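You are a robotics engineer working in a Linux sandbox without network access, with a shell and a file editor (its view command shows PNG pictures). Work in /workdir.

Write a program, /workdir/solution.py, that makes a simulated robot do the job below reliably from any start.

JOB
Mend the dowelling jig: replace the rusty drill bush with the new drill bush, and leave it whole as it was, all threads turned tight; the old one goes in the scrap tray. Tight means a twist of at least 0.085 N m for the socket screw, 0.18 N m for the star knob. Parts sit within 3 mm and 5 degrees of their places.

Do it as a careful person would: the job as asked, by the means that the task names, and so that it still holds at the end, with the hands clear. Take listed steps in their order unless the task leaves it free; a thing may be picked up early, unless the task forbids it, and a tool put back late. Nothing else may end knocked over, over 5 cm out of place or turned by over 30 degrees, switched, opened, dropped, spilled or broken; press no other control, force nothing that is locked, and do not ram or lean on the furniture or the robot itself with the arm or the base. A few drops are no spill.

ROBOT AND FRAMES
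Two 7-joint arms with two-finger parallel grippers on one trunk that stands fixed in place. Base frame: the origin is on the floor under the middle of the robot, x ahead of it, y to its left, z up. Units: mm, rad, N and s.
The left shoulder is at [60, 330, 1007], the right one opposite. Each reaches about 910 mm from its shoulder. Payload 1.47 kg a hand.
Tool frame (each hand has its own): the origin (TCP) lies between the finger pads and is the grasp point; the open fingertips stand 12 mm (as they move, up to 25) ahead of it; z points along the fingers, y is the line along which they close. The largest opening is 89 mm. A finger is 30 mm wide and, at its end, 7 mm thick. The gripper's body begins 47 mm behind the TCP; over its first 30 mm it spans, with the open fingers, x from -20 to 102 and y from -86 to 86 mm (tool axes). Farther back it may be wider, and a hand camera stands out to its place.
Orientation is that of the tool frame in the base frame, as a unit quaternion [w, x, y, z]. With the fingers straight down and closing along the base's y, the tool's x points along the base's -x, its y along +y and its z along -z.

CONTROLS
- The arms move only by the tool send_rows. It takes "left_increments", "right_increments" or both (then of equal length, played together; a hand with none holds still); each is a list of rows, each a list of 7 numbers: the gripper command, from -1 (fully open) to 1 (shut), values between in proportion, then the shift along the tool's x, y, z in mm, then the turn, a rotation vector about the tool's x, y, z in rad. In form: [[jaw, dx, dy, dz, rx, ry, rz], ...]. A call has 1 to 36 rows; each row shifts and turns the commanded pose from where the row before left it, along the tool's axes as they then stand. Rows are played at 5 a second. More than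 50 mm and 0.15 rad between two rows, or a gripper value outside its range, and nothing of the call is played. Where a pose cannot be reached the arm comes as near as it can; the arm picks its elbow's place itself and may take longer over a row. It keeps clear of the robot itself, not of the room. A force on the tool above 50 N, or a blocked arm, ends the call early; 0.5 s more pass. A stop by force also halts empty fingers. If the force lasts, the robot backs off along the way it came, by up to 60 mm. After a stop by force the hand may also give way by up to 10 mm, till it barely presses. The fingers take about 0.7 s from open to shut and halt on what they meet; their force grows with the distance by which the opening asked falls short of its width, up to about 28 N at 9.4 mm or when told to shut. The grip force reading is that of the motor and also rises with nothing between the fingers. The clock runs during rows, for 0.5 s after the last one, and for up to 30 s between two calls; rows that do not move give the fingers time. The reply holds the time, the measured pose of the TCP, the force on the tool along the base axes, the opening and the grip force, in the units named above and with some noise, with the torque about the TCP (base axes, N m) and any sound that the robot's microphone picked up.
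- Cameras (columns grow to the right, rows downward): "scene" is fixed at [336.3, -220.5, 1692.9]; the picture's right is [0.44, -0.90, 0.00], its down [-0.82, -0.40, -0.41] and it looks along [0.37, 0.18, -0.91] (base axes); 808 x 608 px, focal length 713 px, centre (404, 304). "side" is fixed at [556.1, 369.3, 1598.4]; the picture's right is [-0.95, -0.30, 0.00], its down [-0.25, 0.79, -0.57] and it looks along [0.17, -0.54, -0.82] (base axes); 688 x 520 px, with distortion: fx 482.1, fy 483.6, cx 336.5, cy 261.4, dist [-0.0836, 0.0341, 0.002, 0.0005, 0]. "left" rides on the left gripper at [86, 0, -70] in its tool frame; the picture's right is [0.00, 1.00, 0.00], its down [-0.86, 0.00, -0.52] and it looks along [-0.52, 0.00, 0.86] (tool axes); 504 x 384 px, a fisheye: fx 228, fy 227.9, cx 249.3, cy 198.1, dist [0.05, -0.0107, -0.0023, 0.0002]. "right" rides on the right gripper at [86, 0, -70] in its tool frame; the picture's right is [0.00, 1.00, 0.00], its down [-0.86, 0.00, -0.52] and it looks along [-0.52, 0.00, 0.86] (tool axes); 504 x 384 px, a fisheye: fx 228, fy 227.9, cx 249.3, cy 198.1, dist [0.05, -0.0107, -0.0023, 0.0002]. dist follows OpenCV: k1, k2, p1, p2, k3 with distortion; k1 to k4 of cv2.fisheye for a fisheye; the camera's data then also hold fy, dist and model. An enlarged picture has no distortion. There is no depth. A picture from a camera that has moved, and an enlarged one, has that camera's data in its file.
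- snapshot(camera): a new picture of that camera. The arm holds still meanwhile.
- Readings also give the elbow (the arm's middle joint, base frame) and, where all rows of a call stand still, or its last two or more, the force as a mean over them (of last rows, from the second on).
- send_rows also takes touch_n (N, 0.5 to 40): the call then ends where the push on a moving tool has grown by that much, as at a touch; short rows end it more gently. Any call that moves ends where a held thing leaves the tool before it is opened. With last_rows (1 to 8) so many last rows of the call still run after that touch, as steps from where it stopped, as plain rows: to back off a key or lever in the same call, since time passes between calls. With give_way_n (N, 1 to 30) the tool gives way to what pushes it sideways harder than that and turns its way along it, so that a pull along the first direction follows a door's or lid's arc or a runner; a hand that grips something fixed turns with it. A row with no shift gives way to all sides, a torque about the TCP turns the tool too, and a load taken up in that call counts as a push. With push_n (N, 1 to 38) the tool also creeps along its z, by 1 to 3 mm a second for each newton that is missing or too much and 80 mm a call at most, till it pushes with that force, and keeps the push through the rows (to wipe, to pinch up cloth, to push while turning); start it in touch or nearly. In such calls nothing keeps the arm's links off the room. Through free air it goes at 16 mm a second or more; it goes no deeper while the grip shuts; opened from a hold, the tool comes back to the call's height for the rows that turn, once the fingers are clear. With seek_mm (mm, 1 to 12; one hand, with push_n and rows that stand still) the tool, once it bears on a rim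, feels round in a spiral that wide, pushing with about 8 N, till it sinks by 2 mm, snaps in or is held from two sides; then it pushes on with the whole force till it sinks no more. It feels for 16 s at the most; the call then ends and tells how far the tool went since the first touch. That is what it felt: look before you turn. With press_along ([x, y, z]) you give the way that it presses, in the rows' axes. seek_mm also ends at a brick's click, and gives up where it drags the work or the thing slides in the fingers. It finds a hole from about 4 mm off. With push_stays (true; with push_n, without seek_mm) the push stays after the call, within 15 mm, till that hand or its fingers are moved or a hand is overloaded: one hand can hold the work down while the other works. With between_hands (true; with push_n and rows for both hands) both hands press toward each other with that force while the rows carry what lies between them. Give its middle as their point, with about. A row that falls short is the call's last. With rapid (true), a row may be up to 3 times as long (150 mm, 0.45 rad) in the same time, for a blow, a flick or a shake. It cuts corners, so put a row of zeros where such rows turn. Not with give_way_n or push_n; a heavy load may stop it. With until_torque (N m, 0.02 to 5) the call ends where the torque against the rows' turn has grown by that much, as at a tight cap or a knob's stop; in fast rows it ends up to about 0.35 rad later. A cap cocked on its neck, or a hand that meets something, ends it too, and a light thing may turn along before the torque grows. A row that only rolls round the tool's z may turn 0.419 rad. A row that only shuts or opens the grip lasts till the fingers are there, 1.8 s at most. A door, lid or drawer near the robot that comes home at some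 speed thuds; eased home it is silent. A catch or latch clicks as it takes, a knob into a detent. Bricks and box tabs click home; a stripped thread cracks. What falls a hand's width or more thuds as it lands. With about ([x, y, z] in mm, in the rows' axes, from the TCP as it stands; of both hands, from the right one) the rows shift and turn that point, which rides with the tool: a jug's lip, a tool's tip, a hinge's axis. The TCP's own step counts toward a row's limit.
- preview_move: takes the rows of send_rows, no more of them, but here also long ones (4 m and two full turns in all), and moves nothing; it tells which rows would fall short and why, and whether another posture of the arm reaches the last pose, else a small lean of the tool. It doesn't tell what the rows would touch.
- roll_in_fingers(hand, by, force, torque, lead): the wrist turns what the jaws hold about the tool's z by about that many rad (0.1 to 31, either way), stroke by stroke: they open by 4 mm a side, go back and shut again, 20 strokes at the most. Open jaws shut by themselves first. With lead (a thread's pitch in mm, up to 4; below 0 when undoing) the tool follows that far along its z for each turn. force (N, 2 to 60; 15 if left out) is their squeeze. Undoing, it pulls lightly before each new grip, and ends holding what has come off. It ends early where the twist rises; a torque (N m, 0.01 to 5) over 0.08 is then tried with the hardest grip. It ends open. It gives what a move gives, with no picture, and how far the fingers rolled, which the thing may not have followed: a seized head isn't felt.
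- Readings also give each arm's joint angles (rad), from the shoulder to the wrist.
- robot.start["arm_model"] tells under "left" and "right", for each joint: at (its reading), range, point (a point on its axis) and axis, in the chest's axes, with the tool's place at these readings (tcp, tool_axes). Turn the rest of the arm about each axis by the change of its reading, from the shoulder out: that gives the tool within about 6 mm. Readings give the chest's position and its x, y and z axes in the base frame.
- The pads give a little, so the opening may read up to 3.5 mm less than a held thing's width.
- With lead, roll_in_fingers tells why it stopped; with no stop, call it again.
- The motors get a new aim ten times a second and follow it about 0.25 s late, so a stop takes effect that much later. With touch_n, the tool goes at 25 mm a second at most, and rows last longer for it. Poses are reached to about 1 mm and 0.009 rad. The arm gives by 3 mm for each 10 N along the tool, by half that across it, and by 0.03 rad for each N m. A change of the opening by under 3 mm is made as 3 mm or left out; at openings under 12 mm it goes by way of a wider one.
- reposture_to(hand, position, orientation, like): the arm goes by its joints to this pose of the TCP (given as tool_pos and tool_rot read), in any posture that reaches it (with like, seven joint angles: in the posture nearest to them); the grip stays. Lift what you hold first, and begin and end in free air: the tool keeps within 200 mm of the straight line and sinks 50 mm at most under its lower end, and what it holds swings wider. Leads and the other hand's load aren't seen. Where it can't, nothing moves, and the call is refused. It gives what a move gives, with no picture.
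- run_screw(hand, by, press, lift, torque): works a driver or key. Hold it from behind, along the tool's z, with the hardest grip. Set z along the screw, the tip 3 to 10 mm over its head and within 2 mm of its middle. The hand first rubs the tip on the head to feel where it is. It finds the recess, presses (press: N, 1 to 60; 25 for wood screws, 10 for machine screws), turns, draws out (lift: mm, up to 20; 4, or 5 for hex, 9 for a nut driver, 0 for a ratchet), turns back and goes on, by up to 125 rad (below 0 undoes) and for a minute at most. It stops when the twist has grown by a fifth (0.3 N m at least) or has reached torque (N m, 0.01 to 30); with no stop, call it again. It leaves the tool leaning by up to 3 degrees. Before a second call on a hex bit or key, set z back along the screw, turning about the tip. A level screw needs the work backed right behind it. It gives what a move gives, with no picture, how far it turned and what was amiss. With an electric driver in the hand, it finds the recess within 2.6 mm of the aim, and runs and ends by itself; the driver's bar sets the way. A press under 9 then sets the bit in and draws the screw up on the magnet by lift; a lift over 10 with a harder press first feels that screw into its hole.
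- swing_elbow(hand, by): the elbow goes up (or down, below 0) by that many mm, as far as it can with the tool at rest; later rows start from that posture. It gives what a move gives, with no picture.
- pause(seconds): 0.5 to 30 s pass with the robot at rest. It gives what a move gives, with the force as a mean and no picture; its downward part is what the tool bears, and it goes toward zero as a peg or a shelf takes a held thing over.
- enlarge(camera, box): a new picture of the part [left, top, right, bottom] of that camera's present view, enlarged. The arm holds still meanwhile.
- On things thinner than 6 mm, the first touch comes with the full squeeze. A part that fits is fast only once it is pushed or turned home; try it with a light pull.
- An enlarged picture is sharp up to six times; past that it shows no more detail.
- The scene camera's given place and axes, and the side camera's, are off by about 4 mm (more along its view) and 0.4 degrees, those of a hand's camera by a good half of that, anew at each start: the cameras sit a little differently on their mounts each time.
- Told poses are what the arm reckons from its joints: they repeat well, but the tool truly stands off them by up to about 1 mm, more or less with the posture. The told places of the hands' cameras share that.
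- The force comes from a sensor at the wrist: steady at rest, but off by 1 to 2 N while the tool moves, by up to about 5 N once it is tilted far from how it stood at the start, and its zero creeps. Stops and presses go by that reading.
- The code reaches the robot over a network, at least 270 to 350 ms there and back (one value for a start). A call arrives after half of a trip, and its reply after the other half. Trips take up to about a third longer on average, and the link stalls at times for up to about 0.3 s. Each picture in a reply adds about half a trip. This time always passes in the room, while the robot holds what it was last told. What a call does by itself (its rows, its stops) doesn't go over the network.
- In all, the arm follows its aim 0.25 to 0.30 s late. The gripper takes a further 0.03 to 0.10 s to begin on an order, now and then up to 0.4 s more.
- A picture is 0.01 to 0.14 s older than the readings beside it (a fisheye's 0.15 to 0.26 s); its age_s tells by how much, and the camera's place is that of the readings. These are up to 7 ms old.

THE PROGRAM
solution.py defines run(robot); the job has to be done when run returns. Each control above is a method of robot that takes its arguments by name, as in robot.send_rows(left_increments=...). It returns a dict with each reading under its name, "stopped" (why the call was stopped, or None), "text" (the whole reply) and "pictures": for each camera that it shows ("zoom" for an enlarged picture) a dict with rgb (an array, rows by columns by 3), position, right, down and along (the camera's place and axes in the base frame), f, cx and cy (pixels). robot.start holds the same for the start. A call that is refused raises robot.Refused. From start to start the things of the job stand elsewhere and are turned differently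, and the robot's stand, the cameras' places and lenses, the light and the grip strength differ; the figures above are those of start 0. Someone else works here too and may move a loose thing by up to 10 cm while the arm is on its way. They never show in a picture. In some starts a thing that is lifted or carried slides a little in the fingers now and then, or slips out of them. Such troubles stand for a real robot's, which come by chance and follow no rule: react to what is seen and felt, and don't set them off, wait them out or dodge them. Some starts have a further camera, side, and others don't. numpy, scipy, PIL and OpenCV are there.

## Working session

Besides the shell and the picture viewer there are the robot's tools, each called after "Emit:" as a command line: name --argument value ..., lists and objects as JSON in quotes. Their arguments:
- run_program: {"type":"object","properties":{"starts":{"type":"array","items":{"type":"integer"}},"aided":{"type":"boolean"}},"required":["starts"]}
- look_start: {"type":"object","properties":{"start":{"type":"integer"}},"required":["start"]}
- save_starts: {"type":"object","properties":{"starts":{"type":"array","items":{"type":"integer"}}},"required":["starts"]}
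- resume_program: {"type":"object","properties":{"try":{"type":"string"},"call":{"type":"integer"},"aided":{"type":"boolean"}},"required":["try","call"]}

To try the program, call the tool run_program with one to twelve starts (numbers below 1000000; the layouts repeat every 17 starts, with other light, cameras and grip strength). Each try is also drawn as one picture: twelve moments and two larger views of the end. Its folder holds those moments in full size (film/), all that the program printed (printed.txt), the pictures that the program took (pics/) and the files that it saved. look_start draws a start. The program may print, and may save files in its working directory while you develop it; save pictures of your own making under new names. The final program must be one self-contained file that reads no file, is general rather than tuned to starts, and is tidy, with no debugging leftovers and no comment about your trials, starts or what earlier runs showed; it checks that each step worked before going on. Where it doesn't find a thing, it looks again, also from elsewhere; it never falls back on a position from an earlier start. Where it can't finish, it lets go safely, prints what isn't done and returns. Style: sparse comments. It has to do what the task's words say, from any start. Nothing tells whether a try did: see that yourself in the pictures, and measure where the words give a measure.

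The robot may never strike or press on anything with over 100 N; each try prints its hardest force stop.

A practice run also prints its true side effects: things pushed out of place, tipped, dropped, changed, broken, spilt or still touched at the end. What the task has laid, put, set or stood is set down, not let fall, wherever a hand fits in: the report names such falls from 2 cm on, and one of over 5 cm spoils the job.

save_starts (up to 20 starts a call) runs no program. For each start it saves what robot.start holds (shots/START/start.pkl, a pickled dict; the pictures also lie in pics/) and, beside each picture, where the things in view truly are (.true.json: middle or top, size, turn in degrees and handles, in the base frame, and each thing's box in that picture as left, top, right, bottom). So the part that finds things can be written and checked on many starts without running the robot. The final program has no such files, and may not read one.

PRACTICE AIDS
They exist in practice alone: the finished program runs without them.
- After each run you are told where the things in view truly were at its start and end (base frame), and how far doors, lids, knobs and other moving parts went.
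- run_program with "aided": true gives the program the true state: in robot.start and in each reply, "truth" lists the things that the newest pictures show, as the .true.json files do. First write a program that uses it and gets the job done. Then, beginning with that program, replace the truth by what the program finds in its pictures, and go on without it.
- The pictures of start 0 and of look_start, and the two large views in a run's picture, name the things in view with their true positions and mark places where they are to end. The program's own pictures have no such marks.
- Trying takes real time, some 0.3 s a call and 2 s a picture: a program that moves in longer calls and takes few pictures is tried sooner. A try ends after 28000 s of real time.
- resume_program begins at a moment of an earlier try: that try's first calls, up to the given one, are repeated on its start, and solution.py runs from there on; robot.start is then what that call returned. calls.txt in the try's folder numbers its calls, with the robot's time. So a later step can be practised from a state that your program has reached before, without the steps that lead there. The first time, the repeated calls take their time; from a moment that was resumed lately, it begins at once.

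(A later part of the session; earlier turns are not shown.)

```bash
cd /workdir; cut -c1-230 runs/014_start0/log.txt
```

```text
>>> look over the bench
#1 4s l unfold<unfold<work<run x0  p[580.4 540.2 980.1] tilt0.1 q7 0.01 r 0.00 w88.7 F[ 0.  -0.1 -0.1] Tz0.01 
#2 8s r unfold<unfold<work<run x0  p[ 580.2 -539.7  979.7] tilt0.1 q7 -0.00 r 0.00 w88.7 F[-0.2 -0.1 -0.2] Tz-0.01 
#3 enlarge scene [25, 0, 805, 608] _zoom<survey<unfold<work
#4 enlarge scene [190, 92, 686, 588] _zoom<survey<unfold<work
     scan[1] jig 0.84 c[644.6 -97.8 782.5] yaw -43.2 tilt 0.0 | err [7.6 8.2 0.5] true yaw -43.0 tilt 0 13.0s
     scan[1] jig 0.83 c[644.9 -97.6 782.5] yaw -42.7 tilt 0.0 | err [7.9 8.4 0.5] true yaw -43.0 tilt 0 13.0s
     scan[1] jig 0.58 c[644.3 -98.7 782.5] yaw -46.4 tilt 0.0 | err [7.3 7.3 0.5] true yaw -43.0 tilt 0 13.0s
>>> measure the jig
#5 30s r travel<go<sight<_sight x23  p[643.5 -98.2 896. ] tilt0.1 q7 -1.92 r -2.11 w88.7 F[ 0.2 -0.3  0.4] Tz0.01 
#6 enlarge right [154, 54, 361, 261] _zoom<sight<_sight<align
     match[2] jig 0.92 moved 9.9 c[ 635.6 -101.6  784.1] yaw -43.2 tilt 0.0 | err [-1.4  4.4  2.1] true yaw -43.0 tilt 0
#7 35s r travel<go<sight<_sight x16  p[644.5 -98.  895. ] tilt0.2 q7 0.05 r 0.00 w88.7 F[ 0.2 -0.3 -0.1] Tz0.0 
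#8 enlarge right [143, 54, 361, 272] _zoom<sight<_sight<align
     match[3] jig 0.92 moved 10.2 c[ 638.9 -106.3  783.2] yaw -43.1 tilt 0.0 | err [ 1.9 -0.3  1.2] true yaw -43.0 tilt 0
#9 40s r travel<go<sight<_sight x16  p[644.4 -97.1 895.2] tilt0.2 q7 2.02 r 2.10 w88.7 F[ 0.  -0.4  0.1] Tz0.0 
#10 enlarge right [136, 57, 347, 268] _zoom<sight<_sight<align
     match[4] jig 0.93 moved 14.4 c[ 633.7 -107.2  783.5] yaw -43.1 tilt 0.0 | err [-3.3 -1.2  1.5] true yaw -43.0 tilt 0
     mend right [-2.61 -2.4   1.18] [-0.09  0.08  0.04] c[ 636.2 -105.1  782.5] yaw -43.2 tilt 0.0 | err [-0.8  0.9  0.5] true yaw -43.0 tilt 0
>>> measure the left of the board
#11 47s r travel<park<go<sight x23  p[ 580.  -540.1  981.2] tilt0.1 q7 -0.07 r -0.00 w88.7 F[ 0.6 -0.2 -0.5] Tz0.0 
#12 53s l travel<go<sight<_sight x22  p[634.2 150.5 895.3] tilt0.2 q7 -2.10 r -2.10 w88.7 F[ 0.2 -0.1 -0.1] Tz0.01 
#13 enlarge left [182, 82, 327, 228] _zoom<sight<_sight<work
     match[5] screw holder 0.95 moved 1.7 c[634.6 151.4 755.4] yaw 0.3 tilt 0.0
#14 58s l travel<go<sight<_sight x16  p[634.5 150.8 895.7] tilt0.3 q7 -0.13 r 0.00 w88.7 F[ 0.   0.  -0.1] Tz0.0 
#15 enlarge left [168, 82, 325, 239] _zoom<sight<_sight<work
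     match[6] screw holder 0.97 moved 5.6 c[632.6 151.2 751.9] yaw 0.3 tilt 0.0
#16 62s l travel<go<sight<_sight x16  p[634.6 150.9 895.6] tilt0.1 q7 1.83 r 2.10 w88.7 F[0.2 0.2 0.1] Tz0.0 
#17 enlarge left [168, 81, 321, 233] _zoom<sight<_sight<work
     match[7] screw holder 1.00 moved 5.3 c[635.9 151.4 751.9] yaw 0.4 tilt 0.0
     mend left [ 1.91  0.02 -4.92] [-0.02 -0.04 -0.01] c[634.5 150.4 757. ] yaw 0.3 tilt 0.0
>>> find the new bush
#18 68s l travel<go<search<find x17  p[694.  191.5 938.4] tilt0.3 q7 -0.10 r -0.00 w88.7 F[0.2 0.2 0.3] Tz0.0 
#19 enlarge left [111, 0, 364, 253] _zoom<search<find<work
     scan[8] new bush 0.85 c[660.5 167.6 769. ] yaw -6.0 tilt 0.0 | err [-1.5  0.6  0. ] true yaw -64.0 tilt 0 28.5s
     scan[8] new bush 0.78 c[660.  167.6 769. ] yaw -1.1 tilt 180.0 | err [-2.   0.6  0. ] true yaw -64.0 tilt 0 28.5s
     scan[8] new bush 0.53 c[785.7 147.2 758.9] yaw 91.0 tilt 81.4 | err [123.7 -19.8 -10.1] true yaw -64.0 tilt 0 28.5s
#20 99s l travel<go<confirm<search x4  p[602.5 183.4 899.7] tilt0.3 q7 -0.12 r -0.00 w88.7 F[ 0.1  0.  -0.2] Tz0.01 
#21 enlarge left [217, 74, 279, 136] _zoom<confirm<search<find
     match[9] new bush 0.95 moved 0.5 c[661.  167.9 769. ] yaw -6.0 tilt 0.0 | err [-1.   0.9  0. ] true yaw -64.0 tilt 0
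     match[9] new bush 0.95 moved 0.5 c[661.  167.9 769. ] yaw -6.0 tilt 0.0 | err [-1.   0.9  0. ] true yaw -64.0 tilt 0
     match[9] new bush 0.95 moved 0.5 c[661.  167.9 769. ] yaw 174.0 tilt 0.0 | err [-1.   0.9  0. ] true yaw -64.0 tilt 0
     match[9] new bush 0.32 moved 11.2 c[658.5 176.5 758.9] yaw 7.4 tilt 81.4 | err [ -3.5   9.5 -10.1] true yaw -64.0 tilt 0
     match[9] new bush 0.38 moved 8.3 c[658.  159.4 758.9] yaw 177.2 tilt 81.4 | err [ -4.   -7.6 -10.1] true yaw -64.0 tilt 0
     match[9] new bush 0.36 moved 5.9 c[657.6 164.4 759.3] yaw -0.4 tilt 95.2 | err [-4.4 -2.6 -9.7] true yaw -64.0 tilt 0
     match[9] new bush 0.34 moved 10.2 c[657.2 177.8 759.3] yaw 179.6 tilt 95.2 | err [-4.8 10.8 -9.7] true yaw -64.0 tilt 0
     match[9] new bush 0.87 moved 0.5 c[660.6 168.  769. ] yaw -10.8 tilt 180.0 | err [-1.4  1.   0. ] true yaw -64.0 tilt 0
     match[9] new bush 0.87 moved 0.5 c[660.6 168.  769. ] yaw 169.2 tilt 180.0 | err [-1.4  1.   0. ] true yaw -64.0 tilt 0
>>> feel the height of the jig
#22 104s l travel<park<go<level x14  p[581.3 539.7 978.6] tilt0.4 q7 -0.01 r 0.00 w88.7 F[ 0.  -0.1 -0.1] Tz0.01 
#23 108s r travel<go<level<work x18  p[647.3 -92.8 898.2] tilt0.3 q7 0.02 r 0.00 w88.7 F[ 0.  -0.6 -0.6] Tz0.0 
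#24 enlarge right [169, 86, 350, 266] _zoom<measure<see<level
     match[10] jig 0.92 moved 0.3 c[ 636.  -105.3  782.5] yaw -43.2 tilt 0.0 | err [-1.   0.7  0.5] true yaw -43.0 tilt 0
#25 111s r move<level<work<run x3  p[648.  -92.9 864. ] tilt0.3 q7 0.02 r 0.00 w13.6 F[ 0.9 -0.2 -0.5] Tz0.01 
#26 113s r feel<level<work<run x11 {'touch_n': 2.5} p[647.3 -93.1 856.2] tilt0.3 q7 0.02 r 0.00 w13.6 F[ 0.4 -0.3  0.7] Tz0.01 stopped in row 8 (right hand): the force on the tool changed by as much as was asked; the comma
#27 114s r move<level<work<run x1  p[647.5 -92.9 867.5] tilt0.2 q7 0.02 r -0.00 w13.6 F[-0.2 -0.4 -0.2] Tz0.01 
>>> fetch the new bush
     plan new bush left w14 at [661. 168. 800.] slope 0 roll 0.02 -> [575. 121. 800.] slope 0 roll -0.11 1.3s
#28 121s r travel<park<go<approach x20  p[ 580.2 -540.2  980.4] tilt0.1 q7 -0.06 r -0.00 w13.6 F[ 0.1  0.  -0.3] Tz0.01 
#29 125s l travel<go<approach<take x15  p[661.  167.2 869.9] tilt0.3 q7 -0.10 r 0.01 w60.1 F[ 0.3  0.  -0.2] Tz0.0 
#30 enlarge left [220, 154, 275, 209] _zoom<measure<see<approach
     match[11] new bush 0.93 moved 0.6 c[660.4 167.7 769. ] yaw 174.2 tilt 0.0 | err [-1.6  0.7  0. ] true yaw -64.0 tilt 0
#31 127s l move<approach<take<fetch x3  p[660.4 168.  818.1] tilt0.2 q7 -0.11 r 0.02 w23.9 F[ 0.3 -0.1  0.2] Tz0.0 
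#32 129s l feel<approach<take<fetch x5 {'touch_n': 4.0} p[660.4 168.1 800.2] tilt0.3 q7 -0.12 r 0.02 w23.9 F[ 0.2  0.  -0.1] Tz0.01 
#33 130s l shut<take<fetch<work x1  p[660.2 168.1 800. ] tilt0.2 q7 -0.12 r 0.01 w13.9 F[ 0.  -0.2  0. ] Tz0.01 
#34 133s l travel<go<put<fetch x6  p[574.4 121.2 807.7] tilt0.0 q7 -0.26 r -0.11 w13.9 F[ 0.   0.2 -0.5] Tz0.0 
#35 135s l feel<put<fetch<work x8 {'touch_n': 3} p[575.1 120.8 799.6] tilt0.1 q7 -0.27 r -0.11 w13.9 F[ 0.2 -0.4  0.1] Tz0.0 stopped in row 7 (left hand): the force on the tool changed by as much as was asked; the comman
#36 136s l release<let_go<put<fetch x1  p[575.1 120.8 799.6] tilt0.1 q7 -0.27 r -0.11 w23.9 F[ 0.1 -0.  -0.1] Tz0.0 
#37 137s l move<withdraw<let_go<put x2  p[574.5 120.6 826.2] tilt0.1 q7 -0.25 r -0.11 w23.9 F[ 0.2  0.  -0.3] Tz-0.01 
     plan new bush right w14 at [576. 121. 800.] slope 0 roll 0.04 -> [576. 121. 800.] slope 0 roll 0.04 0.0s
>>> take the knob off
     plan star knob right w28 at [648. -93. 842.] slope 0 roll 2.18 -> [648. -93. 842.] slope 0 roll 2.18 0.0s
#38 142s l travel<park<go<approach x20  p[579.5 541.4 978.4] tilt0.3 q7 0.00 r 0.00 w23.9 F[-0.1  0.2 -0.4] Tz0.0 
#39 148s r travel<go<approach<thread x24  p[647.6 -92.5 886.8] tilt0.3 q7 2.11 r 2.18 w60.5 F[ 0.2 -0.4 -0.2] Tz-0.01 
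#40 enlarge right [157, 55, 354, 253] _zoom<measure<see<approach
     match[12] jig 0.92 moved 0.4 c[ 636.3 -105.   782.5] yaw -43.2 tilt 0.0 | err [-0.7  1.   0.5] true yaw -43.0 tilt 0
#41 enlarge right [221, 173, 280, 232] _zoom<refine<_refine<approach
     refine[13] star knob True 0.57 moved [-0.14  0.67  0.  ] c[647.7 -91.9 820. ] yaw -42.8 tilt 0.0 | err [-1.3  1.1  0. ] true yaw -43.0 tilt 0
#42 151s r move<approach<thread<undo x2  p[647.9 -92.5 859.8] tilt0.1 q7 2.11 r 2.18 w39.1 F[ 0.3 -0.6  0.3] Tz0.01 
#43 152s r settle<approach<thread<undo x1  p[647.3 -92.  860.1] tilt0.1 q7 2.11 r 2.18 w39.1 F[-0.1 -0.6  0.1] Tz0.01 
#44 154s r feel<approach<thread<undo x5 {'touch_n': 4.0} p[648.  -91.9 841.2] tilt0.3 q7 2.10 r 2.17 w39.1 F[ 0.4 -0.1  0.2] Tz0.01 
#45 156s r regrip<undo<remove_knob<work x4  p[648.1 -91.9 841.6] tilt0.2 q7 2.10 r 2.17 w39.1 F[ 0.5 -0.3  0.1] Tz0.01 
#46 157s r shut<regrip<undo<remove_knob x1  p[648.9 -92.  841.7] tilt0.3 q7 2.10 r 2.18 w27.6 F[ 2.1  0.1 -0.1] Tz0.02 
#47 160s r stroke<undo<remove_knob<work x13  p[648.8 -91.9 842.8] tilt0.4 q7 -2.44 r -2.73 w27.6 F[ 3.2  0.6 -2.7] Tz-0.01 
#48 166s r regrip<undo<remove_knob<work x17  p[648.4 -92.4 842.3] tilt0.3 q7 2.39 r 2.51 w38.8 F[ 0.2 -0.4 -0.2] Tz0.01 
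#49 166s r regrip<undo<remove_knob<work x1  p[647.5 -91.3 841.1] tilt0.3 q7 2.39 r 2.51 w38.8 F[ 0.5 -0.2  0.2] Tz0.01 
#50 168s r shut<regrip<undo<remove_knob x1  p[647.6 -91.5 841.1] tilt0.4 q7 2.39 r 2.51 w27.6 F[ 0.6 -0.2  0.2] Tz0.0 
#51 172s r stroke<undo<remove_knob<work x13  p[648.  -91.3 841.8] tilt0.1 q7 -2.39 r -2.68 w27.6 F[ 1.3 -0.1 -2.6] Tz0.04 
#52 177s r regrip<undo<remove_knob<work x14  p[647.6 -92.6 842.4] tilt0.2 q7 1.47 r 1.51 w38.8 F[ 0.6 -0.3  0. ] Tz0.0 
#53 178s r regrip<undo<remove_knob<work x1  p[647.9 -91.1 842.3] tilt0.2 q7 1.47 r 1.51 w38.8 F[ 0.  -0.2  0.2] Tz0.0 
#54 179s r shut<regrip<undo<remove_knob x1  p[647.7 -91.3 842.5] tilt0.2 q7 1.47 r 1.51 w27.6 F[-0.5 -0.6  0.4] Tz0.01 
#55 182s r stroke<undo<remove_knob<work x11  p[647.8 -91.3 843. ] tilt0.0 q7 -2.47 r -2.76 w27.6 F[ 0.3 -0.2  0. ] Tz0.03 
#56 187s r regrip<undo<remove_knob<work x17  p[647.7 -91.2 841.3] tilt0.2 q7 2.36 r 2.47 w38.8 F[ 0.5 -0.3 -0. ] Tz0.01 
#57 188s r regrip<undo<remove_knob<work x1  p[648.4 -91.9 842.4] tilt0.2 q7 2.35 r 2.47 w38.8 F[ 0.4 -0.3 -0.1] Tz0.01 
#58 189s r shut<regrip<undo<remove_knob x1  p[647.9 -91.6 842.2] tilt0.1 q7 2.35 r 2.47 w27.6 F[ 0.  -0.2 -0. ] Tz0.01 
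#59 193s r stroke<undo<remove_knob<work x13  p[647.5 -91.2 842.9] tilt0.1 q7 -2.40 r -2.68 w27.6 F[ 0.2  2.1 -2.4] Tz0.03 
#60 197s r regrip<undo<remove_knob<work x14  p[647.7 -91.5 842.8] tilt0.4 q7 1.47 r 1.51 w38.8 F[ 0.4 -0.4  0.3] Tz0.01 
#61 198s r regrip<undo<remove_knob<work x1  p[647.7 -91.5 841.5] tilt0.4 q7 1.47 r 1.51 w38.8 F[ 0.7 -0.2  0.4] Tz0.01 
#62 199s r shut<regrip<undo<remove_knob x1  p[648.2 -91.3 841.7] tilt0.4 q7 1.47 r 1.51 w27.6 F[1.9 0.3 0.1] Tz0.01 
#63 202s r stroke<undo<remove_knob<work x11  p[647.5 -91.8 842.5] tilt0.1 q7 -2.47 r -2.76 w27.6 F[ 0.1  0.4 -0.3] Tz-0.02 
#64 207s r regrip<undo<remove_knob<work x17  p[647.6 -91.6 841.4] tilt0.2 q7 2.35 r 2.47 w38.4 F[ 0.5 -0.3 -0.2] Tz0.01 
#65 208s r regrip<undo<remove_knob<work x1  p[648.3 -92.7 841.6] tilt0.2 q7 2.35 r 2.47 w38.4 F[ 0.8 -0.3 -0.4] Tz0.01 
#66 209s r shut<regrip<undo<remove_knob x1  p[647.9 -92.2 841.6] tilt0.2 q7 2.35 r 2.47 w27.6 F[ 0.  0. -0.] Tz0.0 
#67 212s r stroke<undo<remove_knob<work x13  p[647.8 -92.1 842.3] tilt0.1 q7 -2.40 r -2.68 w27.6 F[ 0.   2.  -2.8] Tz-0.02 
#68 216s r regrip<undo<remove_knob<work x14  p[648.  -91.7 843. ] tilt0.2 q7 1.47 r 1.51 w39.1 F[ 0.3 -0.4 -0.2] Tz0.0 
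#69 217s r regrip<undo<remove_knob<work x1  p[648.1 -91.8 841.7] tilt0.2 q7 1.47 r 1.51 w39.1 F[ 0.4 -0.4 -0.4] Tz0.0 
#70 219s r shut<regrip<undo<remove_knob x1  p[648.  -92.6 841.8] tilt0.2 q7 1.47 r 1.51 w27.6 F[ 0.2 -0.  -0.2] Tz0.02 
#71 222s r stroke<undo<remove_knob<work x11  p[647.4 -92.2 842.5] tilt0.1 q7 -2.46 r -2.75 w27.6 F[-0.1  0.8 -0.3] Tz0.01 
#72 223s r is_free<undo<remove_knob<work x4  p[647.3 -92.4 842.6] tilt0.1 q7 -2.46 r -2.75 w27.6 F[ 1.3  0.6 -6.5] Tz0.03 
#73 224s r is_free<undo<remove_knob<work x1  p[647.4 -92.2 842.5] tilt0.1 q7 -2.46 r -2.75 w27.6 F[-0.6 -0.7 -2.9] Tz0.03 
#74 229s r regrip<undo<remove_knob<work x17  p[647.4 -92.5 841.6] tilt0.2 q7 2.37 r 2.48 w39.1 F[ 0.5 -0.3  0.4] Tz0.01 
#75 230s r regrip<undo<remove_knob<work x1  p[648.3 -92.  841.6] tilt0.2 q7 2.37 r 2.48 w39.1 F[ 0.6 -0.3  0.5] Tz0.0 
#76 231s r shut<regrip<undo<remove_knob x1  p[648.1 -91.9 841.6] tilt0.3 q7 2.37 r 2.48 w27.6 F[ 0.2 -0.4  0.6] Tz0.03 
#77 235s r stroke<undo<remove_knob<work x13  p[648.4 -91.5 843. ] tilt0.3 q7 -2.40 r -2.69 w27.6 F[ 0.8 -0.3 -0.5] Tz0.0 
#78 237s r is_free<undo<remove_knob<work x4  p[648.4 -91.8 845.7] tilt0.2 q7 -2.40 r -2.69 w27.6 F[ 0.6 -0.3 -0.4] Tz0.01 
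#79 238s r is_free<undo<remove_knob<work x1  p[648.4 -91.8 843.5] tilt0.2 q7 -2.40 r -2.69 w27.6 F[ 0.8 -0.3 -0.2] Tz0.01 
#80 239s r move<remove_knob<work<run x1  p[648.2 -92.  851.4] tilt0.2 q7 -2.40 r -2.68 w27.6 F[ 0.6 -0.2 -0.3] Tz0.01 
#81 245s r travel<go<put<set_aside x24  p[ 725.6 -178.5  783.8] tilt0.5 q7 0.07 r 0.03 w27.6 F[0.7 0.  0.3] Tz0.01 
#82 247s r feel<put<set_aside<remove_knob x8 {'touch_n': 3} p[ 725.1 -179.5  776.5] tilt0.2 q7 0.07 r 0.04 w27.6 F[ 0.5 -0.4  0.8] Tz0.01 stopped in row 6 (right hand): the force on the tool changed by as much as was asked; the co
#83 248s r release<let_go<put<set_aside x1  p[ 725.1 -179.5  776.4] tilt0.2 q7 0.07 r 0.04 w39.1 F[ 0.7 -0.4  0.3] Tz0.02 
#84 250s r move<withdraw<let_go<put x3  p[ 725.2 -179.6  808.2] tilt0.2 q7 0.07 r 0.04 w39.1 F[ 0.8 -0.3 -0.3] Tz0.01 
     plan star knob right w28 at [ 725. -179.  782.] slope 0 roll 0.04 -> [ 725. -179.  782.] slope 0 roll 0.04 0.0s
>>> take the stop bar off
     plan stop bar right w18 at [648. -93. 826.] slope 0 roll 1.14 -> [ 605. -169.  782.] slope 0 roll 1.04 0.0s
#85 254s r travel<go<approach<take x15  p[648.1 -93.  870.5] tilt0.1 q7 1.11 r 1.13 w60.5 F[ 0.3 -0.3 -0.2] Tz0.01 
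#86 enlarge right [180, 74, 372, 266] _zoom<measure<see<approach
     match[14] jig 0.92 moved 2.0 c[ 635.4 -103.2  782.5] yaw -41.0 tilt 0.0 | err [-1.6  0.8  0.5] true yaw -41.0 tilt 0
#87 enlarge right [173, 117, 322, 265] _zoom<refine<_refine<approach
     refine[15] stop bar True 0.98 moved [-0.18  0.04  0.  ] c[646.4 -90.4 801. ] yaw -41.0 tilt 0.0 | err [-1.6  1.6  0. ] true yaw -41.0 tilt 0
#88 256s r move<approach<take<lift_off x2  p[646.1 -89.9 837.8] tilt0.3 q7 1.09 r 1.10 w27.3 F[0.4 0.  0.2] Tz0.01 
#89 258s r feel<approach<take<lift_off x4 {'touch_n': 4.0} p[646.4 -90.2 826. ] tilt0.3 q7 1.09 r 1.11 w27.3 F[ 0.8 -0.4  0.1] Tz0.01 
#90 259s r shut<take<lift_off<work x1  p[646.3 -90.3 825.9] tilt0.3 q7 1.09 r 1.11 w18.0 F[ 0.8 -0.4  0.1] Tz0.02 
#91 261s r draw_out<lift_off<work<run x6 {'touch_n': 5.5} p[646.4 -90.6 852.6] tilt0.3 q7 1.09 r 1.10 w18.0 F[ 0.6 -0.3 -0.1] Tz0.0 
#92 264s r travel<go<put<lift_off x9  p[ 605.  -169.   790.2] tilt0.3 q7 1.01 r 1.04 w18.0 F[ 0.9 -0.5  0.4] Tz0.01 
#93 266s r feel<put<lift_off<work x8 {'touch_n': 3} p[ 605.1 -168.5  781.9] tilt0.3 q7 1.01 r 1.04 w18.0 F[ 0.5 -0.6  0.1] Tz0.01 stopped in row 7 (right hand): the force on the tool changed by as much as was asked; the comma
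#94 268s r release<let_go<put<lift_off x1  p[ 605.1 -168.5  781.9] tilt0.2 q7 1.01 r 1.04 w26.7 F[ 0.5 -0.5 -0. ] Tz0.01 
#95 269s r move<withdraw<let_go<put x2  p[ 604.8 -168.4  802.3] tilt0.3 q7 1.01 r 1.04 w26.7 F[ 0.5 -0.5 -0.1] Tz0.01 
     plan stop bar right w18 at [ 605. -169.  782.] slope 0 roll 1.04 -> [ 605. -169.  782.] slope 0 roll 1.04 0.0s
>>> undo the screws
     plan socket screw right w10 at [581. -69. 819.] slope 0 roll 1.18 -> [581. -69. 819.] slope 0 roll 1.18 0.0s
#96 272s r travel<go<approach<thread x9  p[581.3 -68.8 868.1] tilt0.2 q7 1.18 r 1.19 w60.1 F[ 0.6 -0.6 -0.2] Tz0.02 
#97 enlarge right [119, 0, 351, 232] _zoom<measure<see<approach
     match[16] jig 0.94 moved 0.4 c[ 635.6 -103.6  782.5] yaw -41.0 tilt 0.0 | err [-1.4  0.4  0.5] true yaw -41.0 tilt 0
#98 enlarge right [227, 158, 277, 209] _zoom<refine<_refine<approach
     refine[17] socket screw True 0.97 moved [-0.22  0.01  0.  ] c[585.7 -73.8 786. ] yaw -41.0 tilt 0.0 | err [-1.3  1.2 -0. ] true yaw -41.0 tilt 0
#99 274s r move<approach<thread<undo x3  p[580.3 -69.1 827.5] tilt0.5 q7 1.17 r 1.18 w15.2 F[ 0.6 -0.5  0.1] Tz0.01 
#100 275s r settle<approach<thread<undo x1  p[580.9 -69.9 829.1] tilt0.3 q7 1.16 r 1.17 w15.2 F[ 0.8 -0.1  0.2] Tz0.01 
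#101 276s r settle<approach<thread<undo x1  p[581.  -69.9 828.2] tilt0.3 q7 1.16 r 1.17 w15.2 F[ 0.6 -0.3 -0.1] Tz0.0 
#102 278s r feel<approach<thread<undo x3 {'touch_n': 4.0} p[580.7 -69.8 818.9] tilt0.2 q7 1.17 r 1.18 w15.2 F[ 0.6 -0.6  0.1] Tz0.01 
>>>   send_rows was refused: row 2 steps farther than a row can; nothing moved
#104 279s r release<recover<work<run x1  p[580.6 -69.5 819. ] tilt0.3 q7 1.17 r 1.18 w15.2 F[ 0.4 -0.6  0.1] Tz0.01 
#105 281s r move<recover<work<run x5  p[580.7 -69.4 859.5] tilt0.3 q7 1.17 r 1.18 w15.2 F[ 0.8 -0.6 -0.1] Tz0.0 
     plan socket screw right w10 at [581. -70. 819.] slope 0 roll 1.18 -> [581. -70. 819.] slope 0 roll 1.18 0.0s
#106 282s r travel<go<approach<thread x1  p[581.  -69.6 868.8] tilt0.1 q7 1.17 r 1.18 w60.1 F[ 0.6 -0.4  0.1] Tz0.0 
#107 enlarge right [119, 0, 351, 231] _zoom<measure<see<approach
     match[18] jig 0.94 moved 0.1 c[ 635.5 -103.6  782.5] yaw -40.9 tilt 0.0 | err [-1.5  0.4  0.5] true yaw -41.0 tilt 0
#108 enlarge right [226, 158, 277, 209] _zoom<refine<_refine<approach
     refine[19] socket screw True 0.97 moved [0.   0.12 0.  ] c[585.7 -73.7 786. ] yaw -40.9 tilt 0.0 | err [-1.3  1.3 -0. ] true yaw -41.0 tilt 0
#109 285s r move<approach<thread<undo x3  p[580.8 -68.8 827.4] tilt0.1 q7 1.17 r 1.18 w15.5 F[ 0.4 -0.4  0.3] Tz0.01 
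#110 286s r feel<approach<thread<undo x2 {'touch_n': 4.0} p[580.2 -70.6 819.9] tilt0.1 q7 1.17 r 1.18 w15.5 F[ 0.7 -0.5  0.1] Tz0.02 
>>>   send_rows was refused: row 2 steps farther than a row can; nothing moved
#112 288s r release<recover<work<run x1  p[580.4 -70.5 820.2] tilt0.2 q7 1.17 r 1.18 w15.5 F[ 0.6 -0.5  0.1] Tz0.01 
#113 290s r move<recover<work<run x5  p[580.6 -70.4 859.7] tilt0.2 q7 1.17 r 1.18 w15.5 F[ 0.6 -0.4 -0.1] Tz0.0 
>>> Not done: undo the screws, take the keeper plate off, tell the rusty bush, scrap the rusty bush, fit the new bush, fit the keeper plate, run the screws down, tighten the screws, put the key back, fit the stop bar, fit and tigh
#114 294s r travel<park<leave<work x20  p[ 580.7 -539.1  980.3] tilt0.3 q7 -0.05 r 0.01 w15.5 F[0.6 0.  0.3] Tz0.0 
sag -0.20000000000004547 cpu 56.299877795
```

```bash
cd /workdir; cut -c1-230 runs/014_start8/log.txt | tail -n +25
```

```text
#14 58s l travel<go<sight<_sight x16  p[638.3 146.6 893.9] tilt0.1 q7 -0.13 r -0.00 w88.7 F[-0.2  0.3  0. ] Tz0.0 
#15 enlarge left [168, 81, 326, 239] _zoom<sight<_sight<work
     match[6] screw holder 0.98 moved 6.8 c[639.4 151.4 762. ] yaw 0.3 tilt 0.0
#16 64s l travel<go<sight<_sight x16  p[637.9 146.9 895.5] tilt0.2 q7 1.83 r 2.10 w88.7 F[-0.1  0.2  0. ] Tz-0.01 
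#17 enlarge left [170, 80, 323, 232] _zoom<sight<_sight<work
     match[7] screw holder 1.00 moved 5.5 c[636.3 146.  762.1] yaw 0.4 tilt 0.0
     mend left [-2.72  2.52  5.03] [-0.07  0.17 -0.01] c[636.3 149.4 757. ] yaw 0.3 tilt 0.0
>>> find the new bush
#18 69s l travel<go<search<find x17  p[688.8 182.7 938.7] tilt0.2 q7 -0.11 r -0.00 w88.7 F[ 0.   0.  -0.1] Tz-0.01 
#19 enlarge left [104, 0, 367, 263] _zoom<search<find<work
     scan[8] new bush 0.85 c[767.4 217.7 760. ] yaw -9.6 tilt 180.0 | err [ 1.4  2.7 -9. ] true yaw -169.0 tilt 0 34.3s
     scan[8] new bush 0.84 c[767.4 217.3 760. ] yaw -0.7 tilt 0.0 | err [ 1.4  2.3 -9. ] true yaw -169.0 tilt 0 34.3s
     scan[8] new bush 0.83 c[767.5 215.5 769. ] yaw -3.4 tilt 0.0 | err [1.5 0.5 0. ] true yaw -169.0 tilt 0 34.3s
#20 101s l travel<go<confirm<search x3  p[708.4 227.2 898.5] tilt0.3 q7 -0.10 r 0.01 w88.7 F[-0.3  0.4  0.3] Tz0.0 
#21 enlarge left [214, 67, 276, 128] _zoom<confirm<search<find
     match[9] new bush 0.83 moved 3.3 c[766.1 214.7 760. ] yaw 4.8 tilt 180.0 | err [ 0.1 -0.3 -9. ] true yaw -169.0 tilt 0
     match[9] new bush 0.84 moved 3.3 c[766.2 214.7 760. ] yaw -9.6 tilt 0.0 | err [ 0.2 -0.3 -9. ] true yaw -169.0 tilt 0
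     match[9] new bush 0.84 moved 3.3 c[766.2 214.7 760. ] yaw 170.4 tilt 0.0 | err [ 0.2 -0.3 -9. ] true yaw -169.0 tilt 0
     match[9] new bush 0.27 moved 5.7 c[769.6 223.2 749.9] yaw -6.8 tilt 81.4 | err [  3.6   8.2 -19.1] true yaw -169.0 tilt 0
     match[9] new bush 0.41 moved 12.6 c[765.5 205.9 749.9] yaw -173.4 tilt 81.4 | err [ -0.5  -9.1 -19.1] true yaw -169.0 tilt 0
     match[9] new bush 0.31 moved 12.8 c[762.1 206.  750.3] yaw -18.4 tilt 95.2 | err [ -3.9  -9.  -18.7] true yaw -169.0 tilt 0
     match[9] new bush 0.26 moved 12.9 c[762.9 205.6 750.3] yaw 170.3 tilt 95.2 | err [ -3.1  -9.4 -18.7] true yaw -169.0 tilt 0
     match[9] new bush 0.83 moved 3.3 c[766.1 214.7 760. ] yaw 4.8 tilt 180.0 | err [ 0.1 -0.3 -9. ] true yaw -169.0 tilt 0
     match[9] new bush 0.83 moved 3.3 c[766.1 214.7 760. ] yaw -175.2 tilt 180.0 | err [ 0.1 -0.3 -9. ] true yaw -169.0 tilt 0
>>> feel the height of the jig
     plan jig right w56 at [622.  20. 790.] slope 0 roll -0.32 -> [576.  -8. 790.] slope 0 roll -0.72 0.0s
#22 106s l travel<park<go<approach x13  p[578.  538.7 980.5] tilt0.3 q7 -0.02 r -0.00 w88.7 F[-0.1 -0.3 -0.5] Tz-0.01 
#23 112s r travel<go<approach<take x22  p[618.1  21.4 868.1] tilt0.4 q7 -0.27 r -0.32 w71.9 F[0.  0.1 0.1] Tz0.01 
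#24 enlarge right [158, 11, 379, 232] _zoom<measure<see<approach
     match[10] jig 0.93 moved 0.1 c[648.7  52.5 782.5] yaw -130.0 tilt 0.0 | err [ 0.7 -0.5  0.5] true yaw -130.0 tilt 0
#25 114s r move<approach<take<drag x1  p[622.4  19.7 860.1] tilt0.2 q7 -0.27 r -0.32 w71.9 F[-0.3  0.2  0.1] Tz0.01 
#26 115s r settle<approach<take<drag x1  p[621.4  19.8 860.4] tilt0.3 q7 -0.27 r -0.32 w71.9 F[ 0.1  0.3 -0.2] Tz0.02 
#27 116s r settle<approach<take<drag x1  p[621.7  20.7 858.8] tilt0.2 q7 -0.27 r -0.32 w71.9 F[-0.2  0.2  0.2] Tz0.02 
#28 117s r settle<approach<take<drag x1  p[621.7  19.6 860.4] tilt0.3 q7 -0.27 r -0.32 w71.9 F[-0.3  0.  -0.1] Tz0.01 
#29 118s r settle<approach<take<drag x1  p[621.7  20.8 859.9] tilt0.2 q7 -0.27 r -0.32 w71.9 F[-0.2  0.2  0. ] Tz0.0 
#30 122s r feel<approach<take<drag x18 {'touch_n': 4.0} p[622.1  20.9 790.3] tilt0.5 q7 -0.26 r -0.31 w71.9 F[0.1 0.4 0.1] Tz0.0 
#31 124s r shut<take<drag<arrange x1  p[621.2  21.6 790.4] tilt0.3 q7 -0.26 r -0.32 w56.0 F[-1.8  1.4  0.5] Tz0.05 
#32 127s r move<drag<arrange<level x9  p[583.9 -12.  790. ] tilt0.6 q7 -0.58 r -0.69 w57.1 F[9.5 1.1 0. ] Tz-0.93 
>>>   the right arm did not get there (None)
#33 129s r release<let_go<recover<work x1  p[584.  -12.2 789.9] tilt0.4 q7 -0.58 r -0.69 w71.6 F[ 0.   0.5 -0.1] Tz0.01 
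#34 131s r move<withdraw<let_go<recover x6  p[577.7  -8.  867.7] tilt0.3 q7 -0.63 r -0.71 w71.6 F[-0.1  0.1 -0.2] Tz0.02 
#35 134s r travel<go<level<work x9  p[613.7  21.8 898.9] tilt0.2 q7 0.03 r -0.00 w88.7 F[-0.4  0.3  0. ] Tz0.02 
#36 enlarge right [148, 85, 317, 253] _zoom<measure<see<level
     match[11] jig 0.93 moved 3.6 c[601.4  26.3 782.5] yaw -111.9 tilt 0.0 | err [ 1.4 -0.7  0.5] true yaw -112.0 tilt 0
#37 136s r move<level<work<run x3  p[617.3  19.3 863.7] tilt0.1 q7 0.04 r -0.00 w14.5 F[-0.2  0.1 -0.1] Tz0.01 
#38 139s r feel<level<work<run x10 {'touch_n': 2.5} p[616.7  20.3 855.9] tilt0.1 q7 0.04 r -0.00 w14.5 F[-0.1  0.1 -0.1] Tz0.01 stopped in row 8 (right hand): the force on the tool changed by as much as was asked; the comma
#39 140s r move<level<work<run x1  p[616.8  19.9 867.3] tilt0.1 q7 0.04 r -0.00 w14.5 F[ 0.   0.2 -0.2] Tz0.02 
>>> fetch the new bush
     plan new bush left w14 at [763. 215. 791.] slope 10 roll 0.00 -> [575. -81. 800.] slope 10 roll 0.02 1.0s
#40 147s r travel<park<go<approach x24  p[ 579.1 -539.6  979.8] tilt0.2 q7 -0.06 r -0.00 w14.5 F[-0.2  0.2 -0.1] Tz0.01 
#41 151s l travel<go<approach<take x15  p[763.4 215.2 870. ] tilt9.9 q7 -0.09 r 0.00 w60.0 F[-0.4  0.2 -0.5] Tz-0.01 
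#42 enlarge left [221, 167, 272, 218] _zoom<measure<see<approach
     match[12] new bush 0.13 moved 1.8 c[766.1 216.5 760. ] yaw -10.2 tilt 0.0 | err [63.1 -1.5 -9. ] true yaw -164.0 tilt 0
#43 enlarge left [201, 148, 289, 237] _zoom<measure<see<approach
     match[13] new bush 0.27 moved 24.0 c[789.7 219.2 760. ] yaw -5.8 tilt 0.0 | err [86.7  1.2 -9. ] true yaw -164.0 tilt 0
>>>   the new bush is not where it was
#44 154s l travel<go<search<find x4  p[706.2 224.  938.7] tilt0.4 q7 -0.08 r 0.00 w88.7 F[ 0.2  0.  -0.1] Tz-0.01 
#45 enlarge left [108, 0, 360, 252] _zoom<search<find<fetch
     scan[14] new bush 0.77 c[700.9 217.9 760. ] yaw -1.3 tilt 0.0 | err [-2.1 -0.1 -9. ] true yaw -164.0 tilt 0 25.3s
     scan[14] new bush 0.74 c[704.1 217.7 769. ] yaw -2.2 tilt 0.0 | err [ 1.1 -0.3  0. ] true yaw -164.0 tilt 0 25.3s
     scan[14] new bush 0.73 c[700.4 218.1 760. ] yaw -0.1 tilt 180.0 | err [-2.6  0.1 -9. ] true yaw -164.0 tilt 0 25.3s
#46 182s l travel<go<confirm<search x3  p[641.8 228.7 899.1] tilt0.3 q7 -0.09 r -0.00 w88.7 F[-0.1  0.1 -0.3] Tz-0.01 
#47 enlarge left [216, 67, 277, 128] _zoom<confirm<search<find
     match[15] new bush 0.84 moved 3.2 c[704.1 217.8 760. ] yaw -1.3 tilt 0.0 | err [ 1.1 -0.2 -9. ] true yaw -164.0 tilt 0
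     match[15] new bush 0.84 moved 3.2 c[704.1 217.8 760. ] yaw -1.3 tilt 0.0 | err [ 1.1 -0.2 -9. ] true yaw -164.0 tilt 0
     match[15] new bush 0.84 moved 3.2 c[704.1 217.8 760. ] yaw 178.7 tilt 0.0 | err [ 1.1 -0.2 -9. ] true yaw -164.0 tilt 0
     match[15] new bush 0.31 moved 11.3 c[707.3 226.6 749.9] yaw -4.4 tilt 81.4 | err [  4.3   8.6 -19.1] true yaw -164.0 tilt 0
     match[15] new bush 0.45 moved 11.4 c[704.3 209.  749.9] yaw -169.2 tilt 81.4 | err [  1.3  -9.  -19.1] true yaw -164.0 tilt 0
     match[15] new bush 0.30 moved 6.2 c[703.5 212.7 750.3] yaw 13.2 tilt 95.2 | err [  0.5  -5.3 -18.7] true yaw -164.0 tilt 0
     match[15] new bush 0.27 moved 12.7 c[704.7 207.7 750.3] yaw -169.3 tilt 95.2 | err [  1.7 -10.3 -18.7] true yaw -164.0 tilt 0
     match[15] new bush 0.82 moved 3.2 c[704.1 217.9 760. ] yaw 13.0 tilt 180.0 | err [ 1.1 -0.1 -9. ] true yaw -164.0 tilt 0
     match[15] new bush 0.82 moved 3.2 c[704.1 217.9 760. ] yaw -167.0 tilt 180.0 | err [ 1.1 -0.1 -9. ] true yaw -164.0 tilt 0
     plan new bush left w14 at [704. 218. 792.] slope 0 roll 0.02 -> [588. -93. 800.] slope 0 roll 0.04 1.0s
#48 187s l travel<go<approach<take x3  p[704.2 218.1 868.6] tilt0.1 q7 -0.07 r 0.02 w60.0 F[ 0.1  0.3 -0.2] Tz-0.01 
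#49 enlarge left [219, 149, 274, 204] _zoom<measure<see<approach
     match[16] new bush 0.70 moved 4.5 c[699.7 218.4 760. ] yaw -0.0 tilt 0.0 | err [-3.3  0.4 -9. ] true yaw -164.0 tilt 0
#50 189s l move<approach<take<fetch x3  p[699.1 218.5 808.3] tilt0.0 q7 -0.11 r 0.00 w24.1 F[-0.1 -0.1 -0.2] Tz-0.01 
#51 191s l feel<approach<take<fetch x5 {'touch_n': 4.0} p[699.9 218.  791.2] tilt0.1 q7 -0.12 r 0.00 w24.1 F[-0.2  0.1 -0.1] Tz0.0 
#52 192s l shut<take<fetch<work x1  p[699.9 218.  791.6] tilt0.2 q7 -0.12 r 0.00 w19.1 F[-0.2  0.1  0.4] Tz0.0 
>>>   the fingers closed to 19.1 mm on the new bush
#53 193s l release<recover<work<run x1  p[699.8 218.  791.5] tilt0.1 q7 -0.12 r 0.00 w25.2 F[-0.2  0.1  0.1] Tz0.0 
#54 195s l move<recover<work<run x5  p[700.  217.6 831.6] tilt0.2 q7 -0.11 r 0.00 w25.2 F[-0.4  0.2 -0.5] Tz-0.02 
>>> Not done: fetch the new bush, take the knob off, take the stop bar off, undo the screws, take the keeper plate off, tell the rusty bush, scrap the rusty bush, fit the new bush, fit the keeper plate, run the screws down, tighte
#55 200s l travel<park<leave<work x17  p[580.1 540.4 981.4] tilt0.5 q7 -0.01 r -0.00 w25.2 F[ 0.  -0.2 -0.7] Tz0.0 
sag 0.10000000000002274 cpu 87.932476893
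```

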